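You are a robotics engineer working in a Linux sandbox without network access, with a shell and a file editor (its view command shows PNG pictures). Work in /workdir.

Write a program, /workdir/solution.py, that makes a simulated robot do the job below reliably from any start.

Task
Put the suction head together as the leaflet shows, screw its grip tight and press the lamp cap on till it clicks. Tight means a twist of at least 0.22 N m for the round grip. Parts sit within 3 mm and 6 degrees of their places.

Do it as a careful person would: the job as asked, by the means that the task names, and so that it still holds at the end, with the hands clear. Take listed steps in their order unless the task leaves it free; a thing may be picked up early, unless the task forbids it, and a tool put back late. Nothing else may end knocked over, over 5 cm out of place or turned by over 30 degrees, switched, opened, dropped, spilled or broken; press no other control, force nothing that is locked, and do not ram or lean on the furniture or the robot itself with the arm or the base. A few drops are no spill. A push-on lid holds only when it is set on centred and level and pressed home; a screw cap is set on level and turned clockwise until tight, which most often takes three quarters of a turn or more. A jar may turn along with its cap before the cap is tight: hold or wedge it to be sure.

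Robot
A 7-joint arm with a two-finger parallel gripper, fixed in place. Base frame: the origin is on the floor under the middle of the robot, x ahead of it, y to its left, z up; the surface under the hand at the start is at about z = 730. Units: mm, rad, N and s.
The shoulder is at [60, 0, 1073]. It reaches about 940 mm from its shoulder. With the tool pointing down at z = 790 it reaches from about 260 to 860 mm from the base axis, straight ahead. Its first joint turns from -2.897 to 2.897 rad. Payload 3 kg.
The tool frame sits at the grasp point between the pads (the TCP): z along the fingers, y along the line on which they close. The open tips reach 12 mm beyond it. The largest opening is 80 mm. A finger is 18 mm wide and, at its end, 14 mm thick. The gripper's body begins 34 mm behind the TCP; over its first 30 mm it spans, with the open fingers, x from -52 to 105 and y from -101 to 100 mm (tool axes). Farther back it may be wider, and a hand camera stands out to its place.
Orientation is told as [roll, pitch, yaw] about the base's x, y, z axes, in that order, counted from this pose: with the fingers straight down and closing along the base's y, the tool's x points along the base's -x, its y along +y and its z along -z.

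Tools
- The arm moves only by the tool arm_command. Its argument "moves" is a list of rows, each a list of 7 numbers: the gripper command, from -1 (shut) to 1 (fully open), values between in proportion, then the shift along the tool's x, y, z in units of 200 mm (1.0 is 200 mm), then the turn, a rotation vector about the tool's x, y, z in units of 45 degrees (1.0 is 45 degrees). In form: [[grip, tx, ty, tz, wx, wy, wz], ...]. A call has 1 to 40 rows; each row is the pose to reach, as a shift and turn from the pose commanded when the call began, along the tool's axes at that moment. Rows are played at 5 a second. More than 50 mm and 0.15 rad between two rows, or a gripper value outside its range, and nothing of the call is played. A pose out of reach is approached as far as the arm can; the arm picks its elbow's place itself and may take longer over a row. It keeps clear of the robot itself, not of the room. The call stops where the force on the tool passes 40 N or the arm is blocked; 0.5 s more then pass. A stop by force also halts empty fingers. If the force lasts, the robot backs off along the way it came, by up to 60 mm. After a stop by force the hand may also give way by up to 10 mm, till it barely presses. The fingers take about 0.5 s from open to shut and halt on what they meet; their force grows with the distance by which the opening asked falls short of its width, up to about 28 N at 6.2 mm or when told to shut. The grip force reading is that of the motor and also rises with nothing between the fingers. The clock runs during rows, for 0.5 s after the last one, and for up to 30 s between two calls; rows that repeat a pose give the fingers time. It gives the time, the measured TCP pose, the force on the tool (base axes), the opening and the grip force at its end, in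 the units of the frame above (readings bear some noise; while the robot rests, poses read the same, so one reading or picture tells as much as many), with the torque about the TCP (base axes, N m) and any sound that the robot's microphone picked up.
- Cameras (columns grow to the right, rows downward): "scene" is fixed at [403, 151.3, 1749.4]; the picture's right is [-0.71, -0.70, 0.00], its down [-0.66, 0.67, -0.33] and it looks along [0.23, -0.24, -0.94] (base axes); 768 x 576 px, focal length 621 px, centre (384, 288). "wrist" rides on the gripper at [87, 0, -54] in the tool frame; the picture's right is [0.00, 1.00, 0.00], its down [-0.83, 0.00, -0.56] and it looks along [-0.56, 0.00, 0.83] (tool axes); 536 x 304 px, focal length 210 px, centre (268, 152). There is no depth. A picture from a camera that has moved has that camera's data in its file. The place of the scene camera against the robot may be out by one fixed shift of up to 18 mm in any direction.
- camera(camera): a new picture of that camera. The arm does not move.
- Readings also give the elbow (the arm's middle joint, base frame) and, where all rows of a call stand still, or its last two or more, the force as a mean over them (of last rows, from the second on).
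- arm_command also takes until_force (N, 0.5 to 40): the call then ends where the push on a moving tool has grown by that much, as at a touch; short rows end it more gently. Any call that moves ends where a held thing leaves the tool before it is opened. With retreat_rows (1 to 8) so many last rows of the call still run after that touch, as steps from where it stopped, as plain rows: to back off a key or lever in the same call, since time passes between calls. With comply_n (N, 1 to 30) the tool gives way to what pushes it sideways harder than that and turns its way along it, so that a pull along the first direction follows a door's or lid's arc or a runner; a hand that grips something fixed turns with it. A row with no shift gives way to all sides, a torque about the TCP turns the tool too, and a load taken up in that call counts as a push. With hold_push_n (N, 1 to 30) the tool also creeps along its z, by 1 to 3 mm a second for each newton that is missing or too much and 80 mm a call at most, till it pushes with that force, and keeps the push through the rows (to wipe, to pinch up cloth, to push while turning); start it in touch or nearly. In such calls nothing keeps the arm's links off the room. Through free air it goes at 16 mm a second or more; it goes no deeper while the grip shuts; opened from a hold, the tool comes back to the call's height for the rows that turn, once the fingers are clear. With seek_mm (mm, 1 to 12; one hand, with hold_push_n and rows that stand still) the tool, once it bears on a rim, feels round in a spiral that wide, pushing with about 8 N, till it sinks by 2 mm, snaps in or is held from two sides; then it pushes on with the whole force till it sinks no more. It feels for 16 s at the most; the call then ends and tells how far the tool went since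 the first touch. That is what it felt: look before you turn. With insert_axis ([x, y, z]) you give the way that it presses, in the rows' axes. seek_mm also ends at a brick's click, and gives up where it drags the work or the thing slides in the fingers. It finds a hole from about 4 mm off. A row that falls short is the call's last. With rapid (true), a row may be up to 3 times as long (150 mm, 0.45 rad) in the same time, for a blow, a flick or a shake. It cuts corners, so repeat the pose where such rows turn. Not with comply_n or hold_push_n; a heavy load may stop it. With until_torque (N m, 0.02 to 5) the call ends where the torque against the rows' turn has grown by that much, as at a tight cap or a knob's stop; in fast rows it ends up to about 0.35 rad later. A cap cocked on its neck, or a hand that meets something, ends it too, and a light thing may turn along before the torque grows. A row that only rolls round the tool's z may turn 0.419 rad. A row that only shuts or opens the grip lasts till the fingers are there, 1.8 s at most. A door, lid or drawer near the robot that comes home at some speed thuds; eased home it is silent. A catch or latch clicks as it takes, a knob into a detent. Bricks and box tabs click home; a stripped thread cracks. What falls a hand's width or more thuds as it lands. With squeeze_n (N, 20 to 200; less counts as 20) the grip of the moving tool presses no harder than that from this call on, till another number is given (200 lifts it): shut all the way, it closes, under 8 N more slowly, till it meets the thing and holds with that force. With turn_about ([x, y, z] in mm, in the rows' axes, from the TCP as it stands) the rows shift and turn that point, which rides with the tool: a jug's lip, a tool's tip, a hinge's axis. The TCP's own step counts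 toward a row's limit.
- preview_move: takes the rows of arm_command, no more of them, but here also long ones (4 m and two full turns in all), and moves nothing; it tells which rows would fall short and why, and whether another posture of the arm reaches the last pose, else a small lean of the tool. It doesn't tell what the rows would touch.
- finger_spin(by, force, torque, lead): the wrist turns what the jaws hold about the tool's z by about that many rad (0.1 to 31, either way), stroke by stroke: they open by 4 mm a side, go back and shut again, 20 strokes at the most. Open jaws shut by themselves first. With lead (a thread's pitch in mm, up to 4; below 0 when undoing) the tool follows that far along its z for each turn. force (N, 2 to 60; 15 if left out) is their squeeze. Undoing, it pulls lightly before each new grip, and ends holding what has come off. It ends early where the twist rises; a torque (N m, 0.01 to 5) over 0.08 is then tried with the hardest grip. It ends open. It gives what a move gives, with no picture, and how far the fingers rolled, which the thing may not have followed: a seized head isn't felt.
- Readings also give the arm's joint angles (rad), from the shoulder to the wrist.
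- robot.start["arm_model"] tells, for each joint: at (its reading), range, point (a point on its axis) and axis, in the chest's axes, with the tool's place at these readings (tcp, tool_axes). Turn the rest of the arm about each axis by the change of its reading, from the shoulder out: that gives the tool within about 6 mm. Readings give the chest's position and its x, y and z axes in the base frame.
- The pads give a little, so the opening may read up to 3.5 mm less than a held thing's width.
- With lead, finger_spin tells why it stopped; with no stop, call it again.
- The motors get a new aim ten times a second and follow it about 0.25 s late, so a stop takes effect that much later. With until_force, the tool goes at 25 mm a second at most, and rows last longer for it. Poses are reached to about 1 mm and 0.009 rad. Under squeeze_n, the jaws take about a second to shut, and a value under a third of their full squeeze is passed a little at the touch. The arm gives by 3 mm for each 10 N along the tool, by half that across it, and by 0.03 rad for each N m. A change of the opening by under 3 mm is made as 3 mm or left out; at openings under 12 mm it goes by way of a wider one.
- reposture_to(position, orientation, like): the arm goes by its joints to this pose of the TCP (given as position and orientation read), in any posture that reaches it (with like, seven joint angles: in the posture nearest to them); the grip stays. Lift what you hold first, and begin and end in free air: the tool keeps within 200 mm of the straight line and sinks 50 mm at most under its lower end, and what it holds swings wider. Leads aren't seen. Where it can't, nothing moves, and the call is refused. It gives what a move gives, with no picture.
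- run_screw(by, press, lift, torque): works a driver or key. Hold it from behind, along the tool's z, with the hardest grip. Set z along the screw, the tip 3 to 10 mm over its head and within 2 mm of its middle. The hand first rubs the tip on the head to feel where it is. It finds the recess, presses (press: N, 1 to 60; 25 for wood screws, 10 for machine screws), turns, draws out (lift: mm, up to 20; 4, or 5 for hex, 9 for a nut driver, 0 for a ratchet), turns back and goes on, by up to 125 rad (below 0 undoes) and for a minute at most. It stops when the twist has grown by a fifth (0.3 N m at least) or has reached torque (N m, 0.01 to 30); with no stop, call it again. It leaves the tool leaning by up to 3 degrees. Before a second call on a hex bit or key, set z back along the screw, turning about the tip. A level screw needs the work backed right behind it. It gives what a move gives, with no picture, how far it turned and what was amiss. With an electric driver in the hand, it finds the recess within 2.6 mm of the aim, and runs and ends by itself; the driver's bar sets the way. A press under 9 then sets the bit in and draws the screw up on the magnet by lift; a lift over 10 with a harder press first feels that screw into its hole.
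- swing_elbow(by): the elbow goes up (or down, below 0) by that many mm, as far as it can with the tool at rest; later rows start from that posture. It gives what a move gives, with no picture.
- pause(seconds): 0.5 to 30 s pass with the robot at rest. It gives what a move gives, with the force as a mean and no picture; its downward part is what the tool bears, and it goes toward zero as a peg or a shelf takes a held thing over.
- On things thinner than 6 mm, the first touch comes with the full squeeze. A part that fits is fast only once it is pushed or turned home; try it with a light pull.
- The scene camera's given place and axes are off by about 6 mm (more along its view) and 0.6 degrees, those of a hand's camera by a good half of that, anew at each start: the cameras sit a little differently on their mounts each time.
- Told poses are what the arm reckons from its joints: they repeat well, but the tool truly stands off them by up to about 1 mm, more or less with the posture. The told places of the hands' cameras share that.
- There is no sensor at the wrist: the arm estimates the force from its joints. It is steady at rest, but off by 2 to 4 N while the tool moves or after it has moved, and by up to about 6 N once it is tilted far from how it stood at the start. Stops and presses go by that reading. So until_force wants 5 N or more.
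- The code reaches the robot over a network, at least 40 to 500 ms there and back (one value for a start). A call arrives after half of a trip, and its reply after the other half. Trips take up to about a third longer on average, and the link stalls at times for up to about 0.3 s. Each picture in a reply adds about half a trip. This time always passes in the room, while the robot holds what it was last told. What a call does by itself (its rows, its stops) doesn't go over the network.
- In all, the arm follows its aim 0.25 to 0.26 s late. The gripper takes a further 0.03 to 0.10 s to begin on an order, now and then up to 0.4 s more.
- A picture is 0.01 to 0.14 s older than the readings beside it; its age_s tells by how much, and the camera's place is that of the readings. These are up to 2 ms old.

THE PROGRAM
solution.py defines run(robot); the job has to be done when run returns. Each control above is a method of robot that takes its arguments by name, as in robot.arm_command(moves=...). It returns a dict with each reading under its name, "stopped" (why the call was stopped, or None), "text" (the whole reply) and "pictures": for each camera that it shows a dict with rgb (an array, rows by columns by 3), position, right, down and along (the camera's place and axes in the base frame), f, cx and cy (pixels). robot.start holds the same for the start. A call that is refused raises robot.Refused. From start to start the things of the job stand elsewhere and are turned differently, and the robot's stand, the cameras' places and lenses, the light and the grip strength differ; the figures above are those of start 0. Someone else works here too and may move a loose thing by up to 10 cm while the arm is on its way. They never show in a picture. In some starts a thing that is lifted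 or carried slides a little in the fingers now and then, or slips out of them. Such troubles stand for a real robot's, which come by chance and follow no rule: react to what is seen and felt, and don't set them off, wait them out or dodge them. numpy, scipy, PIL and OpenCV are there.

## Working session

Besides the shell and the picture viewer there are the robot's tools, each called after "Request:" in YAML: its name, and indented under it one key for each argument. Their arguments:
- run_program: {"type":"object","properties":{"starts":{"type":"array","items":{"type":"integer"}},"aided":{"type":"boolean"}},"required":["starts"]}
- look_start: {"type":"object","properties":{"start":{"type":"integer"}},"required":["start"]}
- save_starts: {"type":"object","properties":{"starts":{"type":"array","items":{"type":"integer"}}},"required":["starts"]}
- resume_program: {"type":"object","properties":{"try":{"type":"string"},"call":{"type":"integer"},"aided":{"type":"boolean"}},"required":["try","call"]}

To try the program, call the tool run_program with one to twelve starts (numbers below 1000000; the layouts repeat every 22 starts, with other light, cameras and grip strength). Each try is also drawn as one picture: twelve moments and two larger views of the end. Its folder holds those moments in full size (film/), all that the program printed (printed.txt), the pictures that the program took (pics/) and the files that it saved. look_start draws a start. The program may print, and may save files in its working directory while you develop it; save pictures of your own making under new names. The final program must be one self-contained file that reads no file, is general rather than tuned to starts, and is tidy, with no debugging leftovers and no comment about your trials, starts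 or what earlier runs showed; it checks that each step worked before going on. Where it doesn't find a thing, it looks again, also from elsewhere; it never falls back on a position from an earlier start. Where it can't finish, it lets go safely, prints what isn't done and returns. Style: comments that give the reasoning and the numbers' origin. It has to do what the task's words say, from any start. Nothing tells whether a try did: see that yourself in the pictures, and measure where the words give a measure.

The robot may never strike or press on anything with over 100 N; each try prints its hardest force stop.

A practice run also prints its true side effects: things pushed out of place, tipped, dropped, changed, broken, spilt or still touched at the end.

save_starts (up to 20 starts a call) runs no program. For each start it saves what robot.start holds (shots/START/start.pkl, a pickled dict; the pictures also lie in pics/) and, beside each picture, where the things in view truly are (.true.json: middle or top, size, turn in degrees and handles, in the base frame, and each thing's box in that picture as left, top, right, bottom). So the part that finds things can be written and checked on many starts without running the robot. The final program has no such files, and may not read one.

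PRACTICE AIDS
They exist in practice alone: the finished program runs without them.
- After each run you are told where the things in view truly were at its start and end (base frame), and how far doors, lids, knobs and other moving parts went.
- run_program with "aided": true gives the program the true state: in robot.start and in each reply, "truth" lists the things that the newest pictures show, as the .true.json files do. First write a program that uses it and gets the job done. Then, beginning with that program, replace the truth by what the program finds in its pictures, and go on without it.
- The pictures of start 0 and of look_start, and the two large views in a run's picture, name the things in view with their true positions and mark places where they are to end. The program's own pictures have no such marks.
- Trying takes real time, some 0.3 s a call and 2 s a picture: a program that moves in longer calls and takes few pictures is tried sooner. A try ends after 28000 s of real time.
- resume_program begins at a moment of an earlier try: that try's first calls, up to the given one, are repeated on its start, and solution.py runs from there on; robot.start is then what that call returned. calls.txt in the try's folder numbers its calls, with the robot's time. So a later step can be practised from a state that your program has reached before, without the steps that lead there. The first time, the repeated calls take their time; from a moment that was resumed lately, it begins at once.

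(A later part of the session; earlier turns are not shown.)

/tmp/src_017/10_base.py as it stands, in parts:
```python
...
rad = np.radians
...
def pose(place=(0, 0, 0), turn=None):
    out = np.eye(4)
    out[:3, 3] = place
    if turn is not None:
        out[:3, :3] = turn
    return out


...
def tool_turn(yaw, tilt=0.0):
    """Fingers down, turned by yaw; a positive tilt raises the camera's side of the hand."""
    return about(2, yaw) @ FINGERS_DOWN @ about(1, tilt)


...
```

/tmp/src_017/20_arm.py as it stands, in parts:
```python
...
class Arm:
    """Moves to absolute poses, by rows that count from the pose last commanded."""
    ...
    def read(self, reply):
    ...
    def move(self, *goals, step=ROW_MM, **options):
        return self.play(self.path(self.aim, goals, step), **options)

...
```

```bash
cd /workdir; cat src/80_job.py
```

```text
# ----------------------------------------------------------------------------------------------
# Taking parts up and setting them down
# ----------------------------------------------------------------------------------------------

class Handler(Station):

    def __init__(self, robot):
        super().__init__(robot)
        self.landmarks = None                   # of the held part, from the last picture

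    def take(self, part, grasp, opening, least):
        """Grips the part and lifts it. False if, from close by, it is not as it was last seen."""
        tool, others = part.frame @ grasp.in_part, self.things(part)
        self.arm.opening = opening
        self.travel(self.above(part, tool))
        view = self.view()
        tipped = angle_between(part.frame[:3, 2], self.bench.resting(part).frame[:3, 2]) > rad(4)
        seen = fit_edges(part, [view], others, (1, 1, 0.3, tipped, tipped, 0.7), wide=4)
        dbg('  before grip', seen.middle - part.middle, agreement(seen, [view], others))
        dbg_views('above', [view], [seen], others)
        if agreement(seen, [view], others) < least or norm(seen.middle - part.middle) > 3:
            return False
        part.frame = seen.frame
        tool = part.frame @ grasp.in_part
        self.arm.arrive(at_height(tool, self.arm.aim[2, 3]))
        if self.arm.sink(self.arm.pose[2, 3] - tool[2, 3]) > 2:
            raise Trouble(f'the hand touched something on its way down to the {part.kind}')
        self.arm.set_jaws(0)
        dbg('  width', self.arm.width, grasp.width, self.arm.reply['grasp_force'], self.arm.force)
        if not -4.5 < self.arm.width - grasp.width < 2:
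            raise Trouble(f'the jaws closed to {self.arm.width:.0f} mm on the {part.kind}')
        self.loose = without(self.loose, part)
        self.held, self.landmarks = part.at(inverse(self.arm.pose) @ part.frame), None
        self.square_up(grasp.in_part)
        self.measure_held(self.view())
        dbg_drop(self, 'lift')
        self.rise()
        self.measure_held(self.view())
        return True

    @staticmethod
    def above(part, tool):
        """The pose straight over a grasp at which the finger tips are 10 mm above the part."""
        return shifted(tool, (part.top + 10 - Thing(fingers(40), tool).bottom) * UP)

    def rise(self):
        self.arm.go(at_height(self.arm.aim, max(self.free_height(self.arm.aim), self.arm.aim[2, 3])), step=25)

    def square_up(self, in_part):
        """Flat pads centre a part between them and turn its faces or its axis square to them."""
        askew = swing((self.held.frame @ in_part)[:3, 1], np.array([0, 1, 0]))
        frame = nudged(self.held.frame, np.r_[0, 0, 0, askew], np.zeros(3))
        self.held.frame = shifted(frame, [0, -(frame @ in_part)[1, 3], 0])

    def measure_held(self, view):
        """Finds the part in the jaws, where it may have slid or swivelled about the pads.

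        One picture tells little about depth. So a slide is looked for only when the landmarks have
        moved, and it is believed only if it fits the edges clearly better and the colours no worse.
        """
        tool, part, others = self.arm.pose, self.carried()[0], self.things()
        if self.arm.width < 4:
            raise Trouble(f'the {part.kind} has slipped out of the jaws')
        if not (self.landmarks and self.landmarks.persist(view)):
            rims = part.shape.round
            fit = functools.partial(fit_edges, views=[view], others=others, axes=tool[:3, :3], pivot=tool[:3, 3])
            same = fit(part, slack=(0.25, 0.05, 0.05, 0.02, 0.1, 0.02))
            slid = max((fit(fit(part, slack=(2, 0, 5, 0, swivel, 0), wide=18, rims=rims),
                            slack=(0.5, 0, 1, 0, 1.5, 0), rims=rims) for swivel in (1, 4, 10)),
                       key=lambda thing: agreement(thing, [view], others, rims))
            before, after = (agreement(thing, [view], others, rims) for thing in (same, slid))
            colours, pixels = Evidence([view], []).score(part.shape, np.array([same.frame, slid.frame]))
            moved = after > before + (0.07 if self.landmarks else 0.25) and colours[1] > colours[0] - 0.05 * pixels[0]
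            dbg('  held', dbg_change(part, same, tool), before, 'slid', dbg_change(part, slid, tool), after, (colours[1] - colours[0]) / pixels[0], 'SLID' * int(moved))
            part = slid if moved else same
            dbg_views('held', [view], [part], others)
            if agreement(part, [view], others) < 0.25:
                raise Trouble(f'the {part.kind} does not sit in the jaws as it should')
            self.held.frame = inverse(tool) @ part.frame
        self.landmarks = Landmarks(view, part)

    def let_go(self):
        """Opens and rises clear of the part."""
        part, self.held = self.carried()[0], None
        self.last_left = part.middle
        self.arm.set_jaws(self.arm.width + RELEASE + 1)
        self.arm.slide(max(part.top + 12 - Thing(fingers(40), self.arm.pose).bottom, 0) * UP, step=15)

    def resting_places(self):
        """Yields clear poses of the tool that leave the held part on the board, the best first."""
        room = self.room()
        spots = free_spots(room)
        for _, _, tilt in rest_tilts(self.held)[:8]:
            for spot in spots:
                tools = []
                for yaw in rad(np.arange(0, 360, 30)):
                    tool = pose(turn=tool_turn(yaw, tilt))
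                    part = self.carried(tool)[0]
                    tools.append(shifted(tool, spot - [*part.middle[:2], part.bottom]))
                for tool in sorted(filter(within_reach, tools), key=awkwardness):
                    if (self.carried(tool)[0].distance(room.points).min() > 15
                            and room.gap(shifted(tool, 2 * UP), self.arm.width + RELEASE) > 8):
                        yield tool

    def put_down(self, useful=lambda part: True):
        """Leaves the held part on the board, upright if that can be, and where it is of use."""
        tools = list(itertools.islice(filter(self.can_travel, self.resting_places()), 10))
        if not tools:
            raise Trouble(f'there is no place to set the {self.held.kind} down')
        tool = next((t for t in tools if useful(self.bench.resting(self.carried(t)[0]))), tools[0])
        dbg(' put down', self.carried(tool)[0], 'yaw', np.degrees(split_turn(tool)[1]), 'tilt', np.degrees(norm(split_turn(tool)[0])))
        self.travel(shifted(tool, 25 * UP))
        left = self.arm.sink(29)
        dbg('  touched down', left)
        self.loose.append(self.bench.resting(self.carried()[0]))
        self.let_go()

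    def drag(self, part):
        """Presses the shut tips on a part that they cannot get round, and draws it into the open."""
        for start, end in itertools.islice(drags(part, self.room(part)), 10):
            if self.can_travel(self.above(part, start), start, end):
                dbg(' drag', part, (end - start)[:3, 3], 'yaw', np.degrees(split_turn(start)[1]), 'tilt', np.degrees(norm(split_turn(start)[0])))
                self.travel(self.above(part, start))
                self.arm.set_jaws(0)
                if self.arm.sink(self.arm.pose[2, 3] - start[2, 3] + 4) < 8:
                    self.arm.slide((end - start)[:3, 3], step=5, hold_push_n=8)
                    dbg('  dragged', (self.arm.pose - start)[:3, 3], self.arm.force)
                    part.frame = shifted(part.frame, (self.arm.pose - start)[:3, 3] * [1, 1, 0])
                self.last_left = part.middle
                return self.rise()
        raise Trouble(f'the {part.kind} cannot be reached')

    def empty_hand(self):
        """Gets the hand clear and empty after some trouble."""
        self.arm.set_jaws(self.arm.opening)     # for a fresh reading
        if self.held and self.arm.width < 4:
            self.last_left, self.held = self.carried()[0].middle, None
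        if not self.held:
            self.arm.set_jaws(self.arm.width + RELEASE)
        self.rise()
        self.unwind()
        if self.held:
            self.put_down()


# ----------------------------------------------------------------------------------------------
# The job
# ----------------------------------------------------------------------------------------------

class Assembler(Handler):

    def __init__(self, robot):
        super().__init__(robot)
        self.done = []                          # the steps whose parts were seen to be in place
        self.tried = []                         # the tool's poses for the grasps made in this step

    def seat(self, step):
        """Where the step's part belongs: in the chassis, or on the axis of the part that takes it."""
        place = self.chassis.frame @ pose([step.x, 0, step.home])
        for other, host in self.built.items():
            if other.kind == step.host:
                spot = apply(host.frame, [step.x - other.x, 0, step.mouth - other.home])
                place[:2, 3] = spot[:2]
        return place

    # Getting a part into the jaws the right way up

    def seatings(self, step, in_part, width, room):
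        """Clear ways to seat a part, as (cost, tool, short): let go that far short, it slides home."""
        # A steep hand is hard to guide, and a part held off its middle swivels when it is pressed home.
        if angle_between(in_part[:3, 2], -UP) < rad(27) and norm(in_part[:2, 3]) < 15:
            for short in (0, 2, 4) if step.kind == 'mount' else (0,):
                ways = set_downs(step.kind, shifted(self.seat(step), short * UP), in_part, width, room)
                if ways:
                    return [(cost + short, tool, short) for cost, tool in ways]
        return []

    def choose_grasps(self, step, part, most_turns=2, movable=()):
        """Yields (grasp, opening): first those to fit the part from, then those to set it down anew.

        Movable things may be in the way, at a cost; a panel costs most, as it is hard to stand up.
        """
        room, known = self.room(part, *movable), {}

        def onward(grasp):
            tool, held = part.frame @ grasp.in_part, part.at(inverse(grasp.in_part))
            key = (grasp.width, *np.round(held.frame[:3, 2 * part.shape.round:], 1).flat)
            if key not in known:
                seatings = self.seatings(step, grasp.in_part, grasp.width, room) if step.kind == part.kind else []
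                known[key] = min([cost for cost, _, _ in seatings] or
                                 [20 + 20 * turns + cost for turns, cost, _ in rest_tilts(held)
                                  if turns <= most_turns], default=None)
            if known[key] is None:
                return None
            # A grasp that has led to trouble is not the first choice again.
            changes = [inverse(other) @ tool for other in self.tried]
            repeats = sum(norm(change[:3, 3]) < 25 and norm(rotvec(change)) < rad(20) for change in changes)
            return known[key] + 2 * repeats + sum(60 + 20 * (thing.kind == 'panel')
                                                  for thing in in_the_way(tool, grasp.width, movable))

        return best_grasps(part, room, onward)

    def gets_on(self, step, part):
        """Whether a part that is left like this is upright, or can be brought nearer to that."""
        turns = turns_to_go(part.shape, part.frame[2, :3])
        return turns == 0 or any(self.choose_grasps(step, part, turns - 1))

    def first_in_reach(self, part, choices):
        """The first choice that the robot says it can get to, of up to 25 attitudes of the hand."""
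        refused = []
        for grasp, opening in choices:
            tool = part.frame @ grasp.in_part
            if all(norm(rotvec(inverse(other) @ tool)) > rad(6) for other in refused):
                if self.can_travel(self.above(part, tool), tool):
                    return grasp, opening
                refused.append(tool)
            if len(refused) == 25:
                break
        return None, None

    def pick(self, step, part, waiting=()):
        """Takes the part up. If no grasp is clear, makes room for one and returns False."""
        self.unwind()
        grasp, opening = self.first_in_reach(part, self.choose_grasps(step, part))
        if grasp:
            dbg_grasp(self, part, grasp, opening)
            least = 0.35 if self.tried else 0.45            # on a first doubt, better look again
            self.tried.append(part.frame @ grasp.in_part)
            return self.take(part, grasp, opening, least)
        movable = [other for other in without(self.loose, part, *waiting) if norm(other.middle - part.middle) < 280]
        grasp, _ = self.first_in_reach(part, self.choose_grasps(step, part, movable=movable))
        blockers = in_the_way(part.frame @ grasp.in_part, grasp.width, movable) if grasp else []
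        dbg(' blockers', part, *blockers)
        if not blockers:
            self.drag(part)
        elif self.pick(step, self.locate(blockers[0].kind, len(self.tried), blockers[0].middle), [*waiting, part]):
            self.put_down()
        return False

    def fetch(self, step):
        """Takes up a part for the step; returns the tool's pose for seating it and how far short."""
        for _ in range(10):
            if self.held or self.pick(step, self.locate(step.kind, len(self.tried))):
                self.unwind()
                for _, tool, short in self.seatings(step, inverse(self.held.frame), self.arm.width, self.room())[:6]:
                    if self.can_travel(shifted(tool, (step.mouth - step.home) * UP), tool):
                        dbg(' seating yaw', np.degrees(split_turn(tool)[1]), 'short', short, 'gap', self.room().gap(tool, self.arm.width + RELEASE))
                        return tool, short
                self.put_down(functools.partial(self.gets_on, step))
        raise Trouble(f'the {step.kind} cannot be got into the jaws the right way up')

    # Putting it in its seat

    def line_up(self, step, in_seat):
        """Brings the held part upright to just over its seat, by pictures that show them both."""
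        def over(height):
            place = shifted(self.seat(step) @ in_seat, (step.mouth - step.home + height) * UP)
            return place @ inverse(self.held.frame)

        self.travel(over(17))
        dbg_drop(self, 'hover')
        for _ in range(4):
            view = self.view()
            self.measure_held(view)
            self.check_chassis(view)
            dbg_views('hover', [view], [self.chassis, *self.built.values(), *self.carried()], self.things() + self.carried())
            miss = norm((self.carried(over(5))[0].frame - self.carried()[0].frame)[:3, 3])
            self.arm.arrive(over(5))
            if miss < 1.5:
                break

    def height_left(self, step):
        return self.carried()[0].frame[2, 3] - self.seat(step)[2, 3]

    def caught_end(self, step):
        """Dips the cover between the panels; returns the end (1 or -1) that lands on one, else 0.

        That is not felt: so far from the pads, a light touch swivels the cover in the jaws.
        """
        self.arm.sink(self.height_left(step) - (step.mouth - step.home) + 10)
        self.measure_held(self.view())
        slope = self.carried()[0].frame[2, 0]
        dbg('  dipped', self.height_left(step), np.degrees(slope))
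        return np.sign(slope) * (abs(slope) > rad(1.3))

    def lower(self, step, short):
        """Lowers the part, feeling for the way in if it lands on the rim. True once it is in."""
        def home():
            dbg('  lowered', 'left', self.height_left(step), 'off', (inverse(self.seat(step)) @ self.carried()[0].frame)[:2, 3], self.arm.force, 'SEEK' * ('mean' in self.arm.reply['text']))
            if step.kind == 'cap':
                return 'snap' in self.arm.sounds or 'click' in self.arm.sounds
            return self.height_left(step) < short + 2.5 + THREAD * (step.kind == 'grip')

        self.arm.sounds = ''
        self.arm.sink(self.height_left(step) - short + 3 * (not short))
        if home():
            return True
        self.arm.seek(18 if step.kind == 'cap' else 9)
        return home()

    def insert(self, step):
        tool, short = self.fetch(step)
        in_seat = pose(turn=(inverse(self.seat(step)) @ tool @ self.held.frame)[:3, :3])
        for _ in range(3):
            self.line_up(step, in_seat)
            end = self.caught_end(step) if step.kind == 'cover' else 0
            if not end and self.lower(step, short):
                self.built[step] = self.carried()[0]
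                return self.let_go()
            in_seat[0, 3] -= 1.5 * end          # the cover has 1.9 mm to spare at each end
            self.arm.go(shifted(self.arm.aim, (step.mouth - step.home + 17 - self.height_left(step)) * UP), step=10)
        raise Trouble(f'the {step.kind} does not go in')

    def is_seated(self, step, proud=0.0):
        """Measures a part that was let go, and may stand that much proud, from three sides at most."""
        views = [self.view()]
        for turn in (70, -70, None):
            self.check_chassis(views[-1])
            part, seat = self.built[step], self.seat(step)[:3, 3]
            others = self.things(part)
            seen = part.at(pose(seat + proud * UP, level(part.frame)[:3, :3]))
            seen = fit_edges(seen, views, others, (0.7, 0.7, 3, 1, 1, 0.5), wide=8)
            off = seen.frame[:3, 3] - seat
            dbg('  seated', off, np.degrees(lean(seen.frame)), agreement(seen, views, others))
            dbg_views('seated', views[-1:], [seen], others)
            off[2] -= np.clip(off[2], 0, proud)
            if norm(off) < 2.8 and lean(seen.frame) < rad(5) and agreement(seen, views, others) > 0.45:
                self.built[step] = seen
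                return True
            if turn:
                self.arm.opening = Arm.FULL
                views.append(self.look_at(seen.middle, 180, azimuth(seat) + rad(turn), part=part))
        return False

    def withstands(self, torque):
        """Whether the grip stands that twist; the arm itself gives by 0.03 rad for each N m."""
        self.arm.set_jaws(0)
        self.arm.set_jaws(0)
        at_rest = self.arm.reply['ft_torque'][2]
        for _ in range(8 if self.arm.width > 30 else 0):
            self.arm.move(self.arm.aim @ pose(turn=about(2, 0.01)))
            dbg('   twist', self.arm.reply['ft_torque'][2] - at_rest)
            if abs(self.arm.reply['ft_torque'][2] - at_rest) > torque:
                return True
        return False

    def screw_down(self, step):
        """Turns the grip till it is tight, about the post as seen anew: the jig may creep meanwhile."""
        for _ in range(6):
            axis = at_height(self.seat(step), self.built[step].frame[2, 3])[:3, 3]
            tool = pose(axis + 44 * UP, tool_turn(azimuth(axis) + rad(45)))
            self.arm.opening = 50
            self.travel(self.above(self.built[step], tool))
            self.arm.arrive(tool)
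            stopped = self.arm.spin(by=31, force=20, torque=1.6 * TIGHT, lead=PITCH)
            dbg('  spin', dbg_text(self.arm.reply), self.arm.reply['ft_torque'], 'sunk', tool[2, 3] - self.arm.pose[2, 3])
            tight = stopped and self.withstands(1.3 * TIGHT)
            self.arm.set_jaws(50)
            self.arm.go(self.above(self.built[step], self.arm.aim), step=15)
            if not self.is_seated(step, THREAD * (not tight)):
                raise Trouble('the grip is not down on the cover')
            if tight:
                return
        raise Trouble('the grip does not get tight')

    def do(self, step):
        if step not in self.built:
            self.insert(step)
        if not self.is_seated(step, THREAD * (step.kind == 'grip')):
            self.loose.append(self.built.pop(step))
            raise Trouble(f'the {step.kind} is not in its place')
        if step.kind == 'grip':
            self.screw_down(step)
        self.done.append(step)
        self.tried = []

    # The whole of it

    def inspect(self):
        """Looks at the head from two sides. Parts that should show and don't have to be fitted anew."""
        self.arm.set_jaws(Arm.FULL)
        middle, yaw = apply(self.chassis.frame, 50 * UP), heading(self.chassis.frame) + np.pi / 2
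        views = [self.look_at(middle, 250, yaw + rad(turn), rad(15)) for turn in (-40, 40)]
        for view in views:
            self.check_chassis(view)
        for step in list(self.done):
            others = self.things(self.built[step])
            seen = fit_edges(self.built[step], views, others, (0.7, 0.7, 0.7, 0.5, 0.5, 0.3))
            support = edge_support(seen, views, others)
            dbg('  inspect', step.kind, len(support), support.sum() / (len(support) + 1e-6))
            if len(support) > 60 and support.mean() < 0.3:
                self.done.remove(step)
                del self.built[step]

    def todo(self):
        return [step for step in STEPS if step not in self.done]

    def assemble(self):
        troubles, shaken = collections.Counter(), False
        while self.todo():
            step = self.todo()[0]
            dbg('STEP', step.kind, step.x, 'shaken' * shaken)
            dbg_snapshot(self)
            try:
                if shaken:
                    shaken = False
                    self.empty_hand()
                    self.inspect()
                    continue
                self.do(step)
                if not self.todo():
                    self.inspect()
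            except (Trouble, self.arm.robot.Refused) as trouble:
                dbg('TROUBLE', step.kind, str(trouble)[:70])
                troubles[step] += 1
                shaken = True
                if troubles[step] > 5:
                    raise

    def stand_down(self):
        """Leaves nothing in the jaws, and the hand clear of the work."""
        try:
            self.empty_hand()
        except (Trouble, self.arm.robot.Refused):
            if self.held:                       # no good place: set it down on whatever is under it
                self.arm.sink(self.carried()[0].bottom - TABLE_Z)
                self.let_go()
        self.arm.move(at_height(self.arm.aim, max(self.arm.aim[2, 3], 950)))


def run(robot):
    job = Assembler(robot)
    dbg_start(job)
    try:
        job.set_up()
        job.assemble()
    except (Trouble, robot.Refused) as trouble:
        print(f'Stopped: {trouble}. Not done:', ', '.join(step.kind for step in job.todo()))
    if job.bench:
        job.stand_down()
```

```bash
cd /workdir; cat src/95_dev.py; cat dev/common.py; cat dev/plans.py; cat dev/sum.sh dev/lg.sh dev/build.sh; ls dev
```

```text
import time, traceback, os, pickle
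_D = dict(job=None, t0=time.time(), n=0, views=[], snaps={})
def _fmt(a):
    if isinstance(a, Thing):
        return f'{a.kind}@{np.round(a.middle, 1).tolist()}/{np.degrees(lean(a.frame)):.0f}'
    if isinstance(a, np.ndarray) and a.shape == (4, 4):
        return f'{np.round(a[:3, 3], 2).tolist()}r{np.round(np.degrees(rotvec(level(a) if 0 else a)), 1).tolist()}'
    if isinstance(a, (np.ndarray, list, tuple)):
        try: return str(np.round(np.array(a, float), 2).tolist()).replace(' ', '')
        except Exception: return str(a)
    if isinstance(a, (float, np.floating)): return f'{a:.2f}'
    return str(a)
def dbg(*a):
    j = _D['job']
    with open('log.txt' if j else '/tmp/log.txt', 'a') as f:
        f.write(f"{j.arm.reply['t'] if j else 0:.0f} " + ' '.join(_fmt(x).replace(', ', ',') for x in a) + '\n')
def dbg_change(a, b, tool):
    A, B = inverse(tool) @ a.frame, inverse(tool) @ b.frame
    return _fmt((B - A)[:3, 3]) + 'r' + _fmt(np.degrees(rotvec(B @ inverse(A))).round(1))
def dbg_grasp(j, part, grasp, opening):
    tool = part.frame @ grasp.in_part
    dbg(' grasp', part, 'pitch', round(np.degrees(angle_between(grasp.in_part[:3, 2], -UP))), 'at', grasp.in_part[:3, 3].round(1), 'w', grasp.width, opening, 'yaw', round(np.degrees(split_turn(tool)[1])), 'tilt', round(np.degrees(norm(split_turn(tool)[0]))), 'gap', j.room(part).gap(tool, opening), 'strain', strain(tool))
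def dbg_text(r):
    skip = ('t:', 'position', 'orientation', 'force', 'ft_torque', 'grip_width', 'grasp_force', 'joint', 'elbow', 'chest')
    return ' | '.join(l for l in r['text'].split('\n') if not l.startswith(skip))
def dbg_record(picture):
    j = _D['job']
    pack = lambda ts: [(t.kind, t.frame.copy()) for t in ts]
    _D['views'].append(dict(t=j.arm.reply['t'], tool=j.arm.pose.copy(), width=j.arm.width, mount=j.mount, gain=j.gain, things=pack(j.things()), held=pack(j.carried()), key=picture['position']))
class _Counter:
    def __init__(s, robot): s._r, s.n = robot, 0
    def __getattr__(s, k):
        a = getattr(s._r, k)
        if k in ('start', 'Refused'): return a
        def call(**kw):
            s.n += 1
            return a(**kw)
        return call
def dbg_snapshot(j):
    pack = lambda ts: [(t.kind, t.frame.copy()) for t in ts]
    n = j.arm.robot.n + _D.get('n0', 0)
    dbg('  call', n)
    _D['snaps'][n] = dict(mount=j.mount, gain=j.gain, bench=j.bench.frame, fixtures=pack(j.bench.fixtures + j.bench.leaflet), chassis=j.chassis.frame.copy(), loose=pack(j.loose),
        built={STEPS.index(s): t.frame.copy() for s, t in j.built.items()}, held=pack([j.held] if j.held else []), aim=j.arm.aim.copy(), opening=j.arm.opening, reply={k: v for k, v in j.arm.reply.items() if k not in ('pictures', 'truth')}, last=j.last_left)
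def dbg_restore(j, s):
    shapes = dict({n: v[0] for n, v in FIXTURES.items()}, leaflet=LEAFLET[0], foot=WEDGE, wedge=WEDGE, **SHAPES)
    un = lambda l: [Thing(shapes[k], f, k) for k, f in l]
    j.mount, j.gain, j.bench, j.chassis = s['mount'], s['gain'], Bench(s['bench']), Thing(SHAPES['chassis'], s['chassis'], 'chassis')
    j.bench.fixtures, j.loose, j.held, j.last_left = un(s['fixtures']), un(s['loose']), (un(s['held']) + [None])[0], s['last']
    j.bench.fixtures, j.bench.leaflet = j.bench.fixtures[:3], j.bench.fixtures[3:]; j.done = [STEPS[n] for n in s['built']]
    j.built = {STEPS[n]: Thing(SHAPES[STEPS[n].kind], f, STEPS[n].kind) for n, f in s['built'].items()}
    j.arm.aim, j.arm.opening = s['aim'], s['opening']
def dbg_drop(j, when):
    key = (j.held.kind, when)
    if key in DROP:
        h = DROP.pop(key); dbg('DEV DROP', key)
        if when == 'lift': j.arm.slide(h * UP)
        else: j.arm.slide(np.array(h, float))
        j.arm.set_jaws(j.arm.width + 6); j.arm.set_jaws(0)
ONLY = None; RESUME = None; DROP = {}; PLANS = {}
SIDES = dict(
    under=lambda s, u: 2 if abs(u[1]) > 0.7 and not s.round else round(angle_between(u, -UP) / rad(90)),
    flat=lambda s, u: 0 if abs(u[2]) < .7 and (s.round or abs(u[0]) > .7) else 1,
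    side=lambda s, u: 0 if abs(u[1]) > .7 else 1 if abs(u[0]) > .7 else 2)
def dbg_lay(job, kind, how):
    global turns_to_go
    dbg('DEV LAY', kind, how)
    if how == 'drag':
        job.drag(job.locate(kind, 0)); job.locate(kind, 0); return
    old, turns_to_go = turns_to_go, SIDES[how]; landing.cache_clear(); step = Step('none', 0, 0, 0)
    try:
        for _ in range(6):
            part = job.locate(kind, 0)
            if turns_to_go(part.shape, part.frame[2, :3]) == 0: break
            if job.pick(step, part): job.put_down(functools.partial(job.gets_on, step))
    except Trouble as e:
        dbg('DEV TROUBLE', e); job.empty_hand()
    finally:
        turns_to_go = old; landing.cache_clear(); job.tried = []
def dbg_start(job):
    _D['job'] = job
    job.arm.robot = _Counter(job.arm.robot)
    cam = job.arm.robot.start['pictures']['scene']['position'] if not RESUME else [0, 0, 0]
    plan = next((p for k, p in PLANS.items() if norm(np.subtract(k, cam)) < 0.3), {})
    only = plan.get('only', ONLY); DROP.update(plan.get('drop', {}))
    if only: STEPS[:] = [s for s in STEPS if s.kind in only]
    assemble = job.assemble
    def prepared():
        for kind, how in plan.get('lay', []): dbg_lay(job, kind, how)
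        assemble()
    job.assemble = prepared
    if RESUME:
        _D['n0'] = RESUME[0]; dbg_restore(job, RESUME[1]); job.set_up = lambda: None
def dbg_views(tag, views, things, others):
    for v in views:
        if not things or not _D['job']: continue
        im = cv2.resize(np.clip(v.image * 1.4, 0, 255).astype(np.uint8)[..., ::-1], None, fx=2, fy=2, interpolation=cv2.INTER_CUBIC)
        for t in things:
            m = EdgeMatch(v, t, [o for o in others if o is not t and norm(o.middle - t.middle) > 3], 1.5)
            for u, w in zip(v.project(m.points), m.weights(1.2)):
                cv2.circle(im, (int((u[0] + .5) * 2), int((u[1] + .5) * 2)), 1, (0, 255, 255) if w > .3 else (0, 0, 255), -1)
        im = np.ascontiguousarray(im[::-1, ::-1]); _D['n'] += 1
        name = f"o{_D['n']:03d}_{tag}_{things[-1].kind}"
        cv2.putText(im, f"{name} t={_D['job'].arm.reply['t']:.0f}", (300, 590), 0, .8, (255, 255, 0), 2)
        cv2.imwrite(name + '.jpg', im, [1, 88])
_run = run
def run(robot):
    if RESUME and 'position' not in robot.start: robot.start.update(RESUME[1]['reply'])
    try:
        _run(robot)
    except Exception:
        dbg('CRASH', traceback.format_exc()); print(traceback.format_exc()[-100:])
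    pickle.dump(_D['snaps'], open('snaps.pkl', 'wb'))
    pickle.dump(_D['views'], open('views.pkl', 'wb'))
    dbg('END real', time.time() - _D['t0'], 'todo', len(_D['job'].todo()))
import glob,json,pickle,re,os,time
from PIL import Image
NAMES={'dust cup':'cup','filter cartridge':'filter','motor mount':'mount','fan motor':'motor','impeller':'impeller','battery cell':'cell','contact bar':'bar','end panel':'panel','head cover':'cover','round grip':'grip','lamp cap':'cap'}
NOMINAL=pose([87,0,-54],np.array([[0,1,0],[-.827,0,-.5622],[-.5622,0,.827]]).T)
def load_pics(run):
    out=[]
    for f in sorted(glob.glob(f'{run}/pics/*_wrist.json'))[1:]:
        c={k:(np.array(v) if isinstance(v,list) else v) for k,v in json.load(open(f)).items()}; c['rgb']=np.array(Image.open(f[:-4]+'png').convert('RGB')); out.append(c)
    return out
def mkview(c,mount=np.eye(4),width=80,gain=1.):
    v=View(c,mount,gain=gain); v.hand=Thing(fingers(width),v.told@inverse(NOMINAL)); return v
def truth(s):
    th={}
    for k in (s%22,s%22+22):
        for cam in ('scene','wrist'):
            f=f'/workdir/shots/{k}/pics/000_{cam}.true.json'
            if os.path.exists(f):
                for t in json.load(open(f))['things']:
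                    if t['name'] in NAMES and not any(n==NAMES[t['name']] and norm(np.subtract(c,t['centre']))<5 for n,c in th): th[NAMES[t['name']],tuple(t['centre'])]=t
    return [(k[0],t) for k,t in th.items()]
def true_chassis(s):
    ps=[t for n,t in truth(s) if n=='panel']; R=about(2,rad(ps[0]['yaw'])); m=np.mean([t['centre'] for t in ps],0)
    return pose([*(m+R@[240,-112,0])[:2],738],R)
def draw(view,things,others=(),sc=2,col=(0,255,255)):
    im=cv2.resize(np.clip(view.image*1.4,0,255).astype(np.uint8)[...,::-1],None,fx=sc,fy=sc,interpolation=cv2.INTER_CUBIC)
    for t in things:
        m=EdgeMatch(view,t,[o for o in others if o is not t],1.5)
        for u,w in zip(view.project(m.points),m.weights(1.2)): cv2.circle(im,(int((u[0]+.5)*sc),int((u[1]+.5)*sc)),1 if sc>2 else 0,col if w>.3 else (0,0,255),-1)
    return im
def tile(ims,nc,f='/workdir/pics/v.png'):
    ims=list(ims)
    while len(ims)%nc: ims.append(ims[0]*0)
    cv2.imwrite(f,np.vstack([np.hstack(ims[i:i+nc]) for i in range(0,len(ims),nc)]))
np.set_printoptions(suppress=True,linewidth=200)

def board_gain(c):
    v=View(c); m=colour_scores(v.image)[COLOUR['board']]>-.5
    return BOARD_RGB/np.median(v.image[m],0)

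def load_run(run):
    """records of a dev run: each with .view, .things, .held"""
    recs=pickle.load(open(f'/workdir/runs/{run}/views.pkl','rb')); pics={}
    for f in sorted(glob.glob(f'/workdir/runs/{run}/pics/*_wrist.json'))[1:]:
        c=json.load(open(f)); pics.setdefault(tuple(c['position']),[]).append((f,c))
    for r in recs:
        f,c=pics[tuple(np.round(r['key'],1).tolist())].pop(0); r['file']=f[:-4]+'png'; r['c']=c
    return recs
def shape_of(k):
    return SHAPES.get(k) or dict({n:s for n,(s,_) in FIXTURES.items()},leaflet=LEAFLET[0],foot=WEDGE,wedge=WEDGE)[k]
def unpack(l): return [Thing(shape_of(k),f,k) for k,f in l]
def rview(r):
    c=dict(r['c']); c['rgb']=np.array(Image.open(r['file']).convert('RGB'))
    return View(c,r['tool']@r['mount'],Thing(fingers(max(r['width'],0)),r['tool']),r['gain'])
# usage: python3 dev/plans.py "{start: dict(only=..., lay=..., drop=...)}"  -> builds solution.py with these plans
import sys,os,pickle
os.system('sh /workdir/dev/build.sh')
P={tuple(float(v) for v in pickle.load(open(f'/workdir/shots/{s}/start.pkl','rb'))['pictures']['scene']['position']):p for s,p in eval(sys.argv[1]).items()}
open('/workdir/solution.py','a').write(f'\nPLANS.update({P!r})\n'); print(len(P))
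# usage: sum.sh RUNPREFIX
for d in /workdir/runs/$1*; do echo "== $(basename $d): $(tail -1 $d/log.txt)"; grep -E "TROUBLE|CRASH|Error|SLID|STOP|gone|put down|SEEK|DEV" $d/log.txt | grep -v "STOP.*left the tool" | cut -c1-${2:-130}; done
# usage: lg.sh RUN from to [width]
awk -v a=$2 -v b=$3 '$1>=a && $1<=b' /workdir/runs/$1/log.txt | grep -v -E " inspect | chassis | marks | call |touched down|  width| held " | cut -c1-${4:-140}
cd /workdir; cat src/[0-9]*.py > solution.py; python3 -c "import ast;ast.parse(open('solution.py').read())"; python3 -m pyflakes solution.py 2>/dev/null | head
build.sh
cal.pkl
col.pkl
collect_old.py
common.py
ed.py
fitjig.py
hand.py
lg.sh
lib0.py
load.py
mont.py
ov.py
par.sh
plans.py
resume.py
rsum.sh
sum.sh
t_cal.py
t_cal2.py
t_col.py
t_depth.py
t_dims.py
t_dims2.py
t_find.py
t_fix.py
t_h3.py
t_h4.py
t_held.py
t_leaf.py
t_map.py
t_marks.py
t_plan.py
t_rand.py
t_sim.py
t_slide.py
t_slide2.py
t_snap.py
t_why.py
tri.py
```

```bash
cd /workdir; python3 - <<'E'
import pickle, numpy as np
np.set_printoptions(precision=4, suppress=True, linewidth=200)
s=pickle.load(open('shots/0/start.pkl','rb'))
import pprint
pprint.pprint(s['arm_model'], width=200)
print(s.keys())
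E
grep -n "unwind" runs/018_*/log.txt runs/017_*/log.txt | head -60
```

```text
{'at': [0.65921, -0.36146, 0.00977, 2.53928, 0.00436, 0.96377, 0.66567],
 'axis': [[0.0, 0.0, 1.0], [-0.6125, 0.7905, 0.0], [-0.2795, -0.2166, 0.9354], [-0.6197, 0.7848, -0.0035], [0.6458, 0.5074, -0.5704], [-0.6178, 0.7863, 0.0001], [-0.0001, 0.0, -1.0]],
 'point': [[60.0, 0.0, 0.0], [60.0, 0.0, 0.0], [-28.3, -68.4, 295.6], [32.2, -20.5, 324.8], [317.0, 203.7, 173.5], [317.0, 203.7, 173.5], [386.2, 258.1, 66.5]],
 'range': [[-2.86234, 2.86234], [-1.72788, 1.72788], [-2.86234, 2.86234], [0.10472, 3.03687], [-2.86234, 2.86234], [-0.57596, 3.12414], [-3.64774, 2.07694]],
 'slides': [False, False, False, False, False, False, False],
 'tcp': [386.2, 258.1, -33.5],
 'tool_axes': [[-1.0, -0.0003, 0.0001], [-0.0003, 1.0, 0.0], [-0.0001, 0.0, -1.0]]}
dict_keys(['stopped', 'text', 't', 'position', 'orientation', 'force', 'ft_torque', 'grip_width', 'grasp_force', 'joint angles', 'elbow', 'chest position', 'chest axes', 'pictures', 'arm_model'])
runs/018_start0/log.txt:39:165   unwind [-0.25,0.6,0.64,1.83,-0.21,1.04,-2.33]
runs/018_start0/log.txt:47:205   unwind [-0.22,0.58,0.65,2.33,0.58,-0.03,-1.36]
runs/018_start20/log.txt:96:424   unwind [-0.32,0.57,0.73,2.03,-0.57,1.01,-3.17]
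runs/018_start20/log.txt:172:774   unwind [0.17,1.12,0.64,1.07,-0.13,1.68,-2.44]
runs/018_start20/log.txt:179:818   unwind [1.46,0.64,-0.92,1.82,0.6,1.0,0.29]
runs/018_start20/log.txt:183:825   unwind [1.65,0.4,-2.45,2.42,0.29,1.06,-0.99]
runs/018_start20/log.txt:187:828   unwind [1.65,0.4,-2.45,2.42,0.29,1.06,-0.99]
runs/018_start20/log.txt:191:831   unwind [1.65,0.4,-2.45,2.42,0.29,1.06,-0.99]
runs/018_start20/log.txt:195:834   unwind [1.65,0.4,-2.45,2.42,0.29,1.06,-0.99]
runs/018_start20/log.txt:199:837   unwind [1.65,0.4,-2.45,2.42,0.29,1.06,-0.99]
runs/018_start20/log.txt:201:840   unwind [1.65,0.4,-2.45,2.42,0.29,1.06,-0.99]
runs/018_start38/log.txt:81:272   unwind [-1.25,0.6,0.68,2.17,0.81,0.35,-1.97]
runs/018_start4/log.txt:29:122   unwind [0.31,1.11,1.04,1.35,-0.7,1.91,-2.77]
runs/018_start4/log.txt:48:256   unwind [0.02,0.51,0.92,1.98,0.65,0.67,-1.76]
runs/018_start4/log.txt:51:276   unwind [-0.17,0.87,1.26,1.79,-0.67,1.04,-0.99]
runs/018_start4/log.txt:56:308   unwind [0.02,0.32,1.03,2.13,-1.53,0.43,1.57]
runs/018_start4/log.txt:171:787   unwind [-0.06,1.16,0.69,0.48,-0.02,2.15,-2.2]
runs/018_start4/log.txt:205:908   unwind [0.7,0.99,0.71,0.74,-0.58,1.56,-2.78]
runs/018_start7/log.txt:30:141   unwind [1.31,1.1,-0.76,1.6,-0.17,0.87,-1.15]
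runs/018_start7/log.txt:32:168   unwind [1.35,0.84,-0.81,1.79,0.47,0.76,1.26]
runs/018_start7/log.txt:40:218   unwind [1.16,0.87,-0.61,1.88,-0.6,0.76,-0.9]
runs/018_start7/log.txt:112:742   unwind [1.15,0.93,-0.62,1.41,-0.07,1.66,-0.71]
runs/018_start7/log.txt:121:804   unwind [0.54,0.75,-0.97,1.96,0.05,0.87,-0.84]
runs/018_start7/log.txt:125:811   unwind [1.64,0.49,-2.26,2.36,0.41,1.14,-0.87]
runs/018_start7/log.txt:129:815   unwind [1.64,0.49,-2.26,2.36,0.41,1.14,-0.87]
runs/018_start7/log.txt:133:819   unwind [1.64,0.49,-2.26,2.36,0.41,1.14,-0.87]
runs/018_start7/log.txt:137:823   unwind [1.64,0.49,-2.26,2.36,0.41,1.14,-0.87]
runs/018_start7/log.txt:141:828   unwind [1.64,0.49,-2.26,2.36,0.41,1.14,-0.87]
runs/018_start7/log.txt:143:832   unwind [1.64,0.49,-2.26,2.36,0.41,1.14,-0.87]
runs/018_start9/log.txt:38:213   unwind [-0.48,0.76,0.89,1.94,-0.49,0.96,-2.13]
runs/018_start9/log.txt:57:371   unwind [-0.71,0.15,0.9,2.3,1.32,0.54,-2.02]
runs/018_start9/log.txt:68:537   unwind [-1.0,-0.65,0.89,2.78,0.46,1.12,-0.56]
runs/018_start9/log.txt:81:601   unwind [-0.38,0.67,0.8,2.01,-0.38,0.89,-2.16]
runs/018_start9/log.txt:142:883   unwind [-0.3,0.63,0.72,1.99,-0.3,0.88,-2.22]
runs/018_start9/log.txt:171:1089   unwind [1.14,1.69,-1.73,1.98,1.62,1.77,2.07]
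runs/018_start9/log.txt:175:1095   unwind [1.13,1.69,-1.73,1.98,1.62,1.77,2.07]
runs/018_start9/log.txt:179:1101   unwind [1.13,1.69,-1.73,1.98,1.62,1.77,2.07]
runs/018_start9/log.txt:183:1106   unwind [1.13,1.69,-1.73,1.98,1.62,1.77,2.07]
runs/018_start9/log.txt:187:1112   unwind [1.13,1.69,-1.73,1.98,1.62,1.77,2.07]
runs/018_start9/log.txt:189:1118   unwind [1.13,1.69,-1.73,1.98,1.62,1.77,2.07]
runs/017_start29/log.txt:23:100   unwind [-0.08,0.65,0.75,1.98,-0.65,0.77,-0.38]
runs/017_start29/log.txt:77:312   unwind [-0.05,1.08,0.69,1.03,-0.64,0.96,-3.14]
runs/017_start29/log.txt:93:393   unwind [-0.25,0.54,0.63,2.07,-0.51,0.69,-1.87]
runs/017_start32/log.txt:23:82   unwind [-0.35,0.56,0.85,2.17,-0.68,0.7,-0.34]
runs/017_start32/log.txt:170:551   unwind [-0.79,0.58,0.63,2.05,-0.53,0.68,-1.5]
runs/017_start32/log.txt:192:638   unwind [-0.35,-0.01,-0.6,2.8,-0.02,0.36,-3.37]
runs/017_start36/log.txt:159:495   unwind [0.1,0.96,0.64,1.56,-0.72,1.52,-0.04]
runs/017_start36/log.txt:161:516   unwind [1.25,0.49,-0.7,2.18,0.53,0.64,1.48]
runs/017_start36/log.txt:284:1223   unwind [0.17,0.52,-0.66,2.13,0.52,0.67,-1.16]
runs/017_start38/log.txt:241:958   unwind [-0.1,0.34,0.71,2.37,0.75,0.12,-1.35]
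runs/017_start38/log.txt:245:996   unwind [-0.11,0.58,0.69,2.05,-0.55,0.71,-2.39]
runs/017_start38/log.txt:270:1099   unwind [0.67,0.23,-0.69,2.52,0.34,0.46,-1.07]
runs/017_start39/log.txt:62:241   unwind [0.6,0.7,0.69,2.12,0.71,0.13,-1.7]
runs/017_start39/log.txt:244:834   unwind [0.52,0.43,0.62,2.21,1.26,0.43,0.96]
runs/017_start39/log.txt:309:1133   unwind [-0.19,-0.39,0.96,2.59,0.34,1.08,-0.29]
runs/017_start39/log.txt:327:1242   unwind [0.06,-0.28,0.71,2.59,0.2,1.04,-0.19]
runs/017_start39/log.txt:345:1350   unwind [0.02,-0.3,0.76,2.6,0.22,1.05,-0.2]
runs/017_start40/log.txt:108:280   unwind [-0.34,0.59,0.64,1.63,-0.48,1.3,-0.26]
runs/017_start41/log.txt:44:142   unwind [-0.19,0.21,0.64,2.35,-0.22,0.63,-0.47]
runs/017_start41/log.txt:163:460   unwind [-0.24,0.22,0.7,2.46,1.1,0.18,-1.69]
```

```bash
cd /workdir; head -30 runs/018_start7/calls.txt | cut -c1-200; ls runs/018_start7 | grep -v jpg; sh dev/lg.sh 018_start7 700 850 200
```

```text
1 1.1 s arm_command
2 1.6 s preview_move
3 4.9 s arm_command
4 6.3 s pause
5 6.7 s camera
6 7.2 s preview_move
7 9.7 s arm_command
8 11.1 s pause
9 11.4 s camera
10 12.0 s preview_move
11 16.1 s arm_command
12 17.5 s pause
13 17.9 s camera
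14 18.5 s preview_move
15 24.3 s arm_command
16 25.7 s pause
17 26.1 s camera
18 28.1 s arm_command
19 28.6 s preview_move
20 32.4 s arm_command
21 33.8 s pause
22 34.1 s camera
23 34.7 s preview_move
24 37.6 s arm_command
25 39.0 s pause
26 39.4 s camera
27 39.9 s preview_move
28 43.4 s arm_command
29 44.7 s pause
30 45.1 s camera
calls.txt
film
film.png
log.txt
pics
printed.txt
snaps.pkl
solution.py
views.pkl
705   find  cup@[558.1,197.3,759.3]/90 5845.23 0.67
705 STEP mount -41.00 
720   find  mount@[557.4,290.3,752.9]/180 4189.72 0.87
720  grasp mount@[557.4,290.3,752.9]/180 pitch 128 at [3.1,0.8,12.1] w 38 56 yaw 74 tilt 52 gap 12.63 strain 0.52
730   before grip [-0.61,-0.16,-0.42] 0.71
742   unwind [1.15,0.93,-0.62,1.41,-0.07,1.66,-0.71]
750  put down mount@[581.8,-280.0,758.9]/100 yaw 30.00 tilt 27.68
779   find  mount@[579.5,-281.0,757.3]/90 4070.05 0.68
779  grasp mount@[579.5,-281.0,757.3]/90 pitch 60 at [-8.8,2.4,23.8] w 38 56 yaw 28 tilt 33 gap 6.13 strain 0.44
790   before grip [0.18,0.21,0.08] 0.70
804   unwind [0.54,0.75,-0.97,1.96,0.05,0.87,-0.84]
808 TROUBLE mount it found no way there; nothing moved
808 STEP mount -41.00 shaken
811   unwind [1.64,0.49,-2.26,2.36,0.41,1.14,-0.87]
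812 TROUBLE mount it found no way there; nothing moved
812 STEP mount -41.00 shaken
815   unwind [1.64,0.49,-2.26,2.36,0.41,1.14,-0.87]
816 TROUBLE mount it found no way there; nothing moved
816 STEP mount -41.00 shaken
819   unwind [1.64,0.49,-2.26,2.36,0.41,1.14,-0.87]
820 TROUBLE mount it found no way there; nothing moved
820 STEP mount -41.00 shaken
823   unwind [1.64,0.49,-2.26,2.36,0.41,1.14,-0.87]
824 TROUBLE mount it found no way there; nothing moved
824 STEP mount -41.00 shaken
828   unwind [1.64,0.49,-2.26,2.36,0.41,1.14,-0.87]
829 TROUBLE mount it found no way there; nothing moved
832   unwind [1.64,0.49,-2.26,2.36,0.41,1.14,-0.87]
```

```bash
cd /workdir; python3 - <<'E'
import pickle, numpy as np
np.set_printoptions(precision=2, suppress=True, linewidth=200)
s=pickle.load(open('runs/018_start7/snaps.pkl','rb'))
for k,v in s.items():
    print(k, v['reply']['t'], v['reply']['joint angles'], v['reply']['position'], v['reply']['elbow'])
E
grep -rn "swing_elbow" dev src | head
```

```text
424 705.2 [0.777, 0.323, -0.412, 2.382, 0.89, 0.419, -1.637] [547.2, 168.4, 843.1] [206.1, 97.1, 1349.0]
486 807.6 [1.635, 0.49, -2.262, 2.36, 0.41, 1.145, -0.873] [445.2, -229.2, 1078.9] [117.0, 106.0, 1377.0]
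490 811.8 [1.635, 0.49, -2.262, 2.36, 0.41, 1.145, -0.873] [445.2, -229.3, 1078.9] [117.1, 105.9, 1376.0]
494 816.0 [1.635, 0.49, -2.262, 2.36, 0.41, 1.145, -0.873] [445.2, -229.3, 1078.9] [117.1, 105.9, 1376.0]
498 820.3 [1.635, 0.49, -2.262, 2.36, 0.41, 1.145, -0.873] [445.2, -229.3, 1078.9] [117.1, 105.9, 1376.0]
502 824.4 [1.635, 0.49, -2.262, 2.36, 0.41, 1.145, -0.873] [445.2, -229.3, 1078.9] [117.1, 105.9, 1376.0]
```

```bash
cd /workdir; cat src/10_base.py src/20_arm.py > solution.py; cat >> solution.py <<'E'

def dbg(*a): pass
def dbg_text(r):
    skip = ('t:', 'position', 'orientation', 'force', 'ft_torque', 'grip_width', 'grasp_force', 'joint', 'elbow', 'chest')
    return ' | '.join(l for l in r['text'].split('\n') if not l.startswith(skip))
def run(robot):
    arm = Arm(robot); f = open('log.txt', 'w')
    def log(tag):
        f.write(f"{arm.reply['t']:.1f} {tag} q={np.round(arm.joints,2).tolist()} p={arm.pose[:3,3].round(1).tolist()} e={arm.reply['elbow']} {dbg_text(arm.reply)[:150]}\n"); f.flush()
    def go(x, y, z, yaw, tilt):
        s = arm.move(pose([x, y, z], tool_turn(rad(yaw), rad(tilt)))); log(f'go {x,y,z,yaw,tilt} {s}')
    def swing(by=300):
        try:
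            aim = arm.aim
            arm.read(robot.swing_elbow(by=by)); log('swing')
        except robot.Refused as e: f.write(f'refused {e}\n')
    def repost(like):
        try:
            arm.read(robot.reposture_to(position=list(arm.reply['position']), orientation=list(arm.reply['orientation']), like=like)); arm.aim = arm.pose.copy(); log('repost')
        except robot.Refused as e: f.write(f'refused {e}\n')
    log('start')
    go(557, 290, 1000, 74, 45); swing(); go(557, 290, 1000, 74, 45)
    go(580, -280, 1000, 30, 28); swing(); swing()
    go(400, 0, 1050, 120, -30); go(400, -250, 1050, -90, 20); go(450, 250, 1050, 180, 30); swing()
    go(550, -100, 1000, 90, 40); go(550, -100, 1000, -80, 30); go(445, -229, 1079, 0, 0); swing()
    go(580, -280, 1000, 30, 33); go(445, -229, 1079, 0, 0); go(380, 200, 1079, 90, 30); go(380, -200, 1079, -90, 30); go(380, 200, 1079, 90, 30);  go(380, -200, 1079, -90, 30); swing()
    go(600, 0, 1000, 0, 0); swing()
    go(380, 200, 1079, 90, 40); go(380, -200, 1079, 90, -30); go(380, 200, 1079, -60, 30); go(380, -200, 1079, 90, 30)
    go(600, 0, 1000, 0, 0)
    repost([0, 0.3, 0, 2.0, 0, 0.8, 0]); swing()
E
```

```text
(no output)
```

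Request:
run_program:
  starts: [7]

```text
start 7: the program ran to its end; ended at 110 s after 36 calls; force stops 0; side effects: none; picture: runs/019_start7/film.png
truly, at the start (base frame, mm): dust cup middle [513.0, 166.0, 759.0], turned 130.0 degrees; filter cartridge middle [839.0, 272.0, 757.0], turned -22.0 degrees; motor mount middle [548.0, 378.0, 752.0], turned -58.0 degrees; fan motor middle [747.0, 356.0, 766.0], turned -34.0 degrees; impeller middle [519.0, 292.0, 744.0], turned -142.0 degrees; battery cell middle [553.0, -85.0, 770.0], turned -45.0 degrees; battery cell middle [536.0, -351.0, 770.0], turned -127.0 degrees; battery cell middle [622.0, -191.0, 770.0], turned -22.0 degrees; battery cell middle [660.0, -334.0, 770.0], turned -90.0 degrees; battery cell middle [550.0, -499.0, 763.0], turned -31.0 degrees; contact bar middle [513.0, -239.0, 744.0], turned 53.0 degrees; end panel middle [752.0, 270.0, 780.0], turned -90.0 degrees; end panel middle [752.0, 210.0, 780.0], turned -90.0 degrees; head cover middle [762.0, 13.0, 775.0], turned 93.0 degrees; round grip middle [765.0, -224.0, 764.0], turned 164.0 degrees; lamp cap middle [556.0, -134.0, 744.0], turned 127.0 degrees
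truly, at the end (base frame, mm): dust cup middle [513.0, 166.0, 759.0], turned 130.0 degrees; filter cartridge middle [839.0, 272.0, 757.0], turned -22.0 degrees; motor mount middle [548.0, 378.0, 752.0], turned -58.0 degrees; fan motor middle [747.0, 356.0, 766.0], turned -34.0 degrees; impeller middle [519.0, 292.0, 744.0], turned -142.0 degrees; battery cell middle [553.0, -85.0, 770.0], turned -45.0 degrees; battery cell middle [536.0, -351.0, 770.0], turned -127.0 degrees; battery cell middle [622.0, -191.0, 770.0], turned -22.0 degrees; battery cell middle [660.0, -334.0, 770.0], turned -90.0 degrees; battery cell middle [550.0, -499.0, 763.0], turned -31.0 degrees; contact bar middle [513.0, -239.0, 744.0], turned 53.0 degrees; end panel middle [752.0, 270.0, 780.0], turned -90.0 degrees; end panel middle [752.0, 210.0, 780.0], turned -90.0 degrees; head cover middle [762.0, 13.0, 775.0], turned 93.0 degrees; round grip middle [765.0, -224.0, 764.0], turned 164.0 degrees; lamp cap middle [556.0, -134.0, 744.0], turned 127.0 degrees
```

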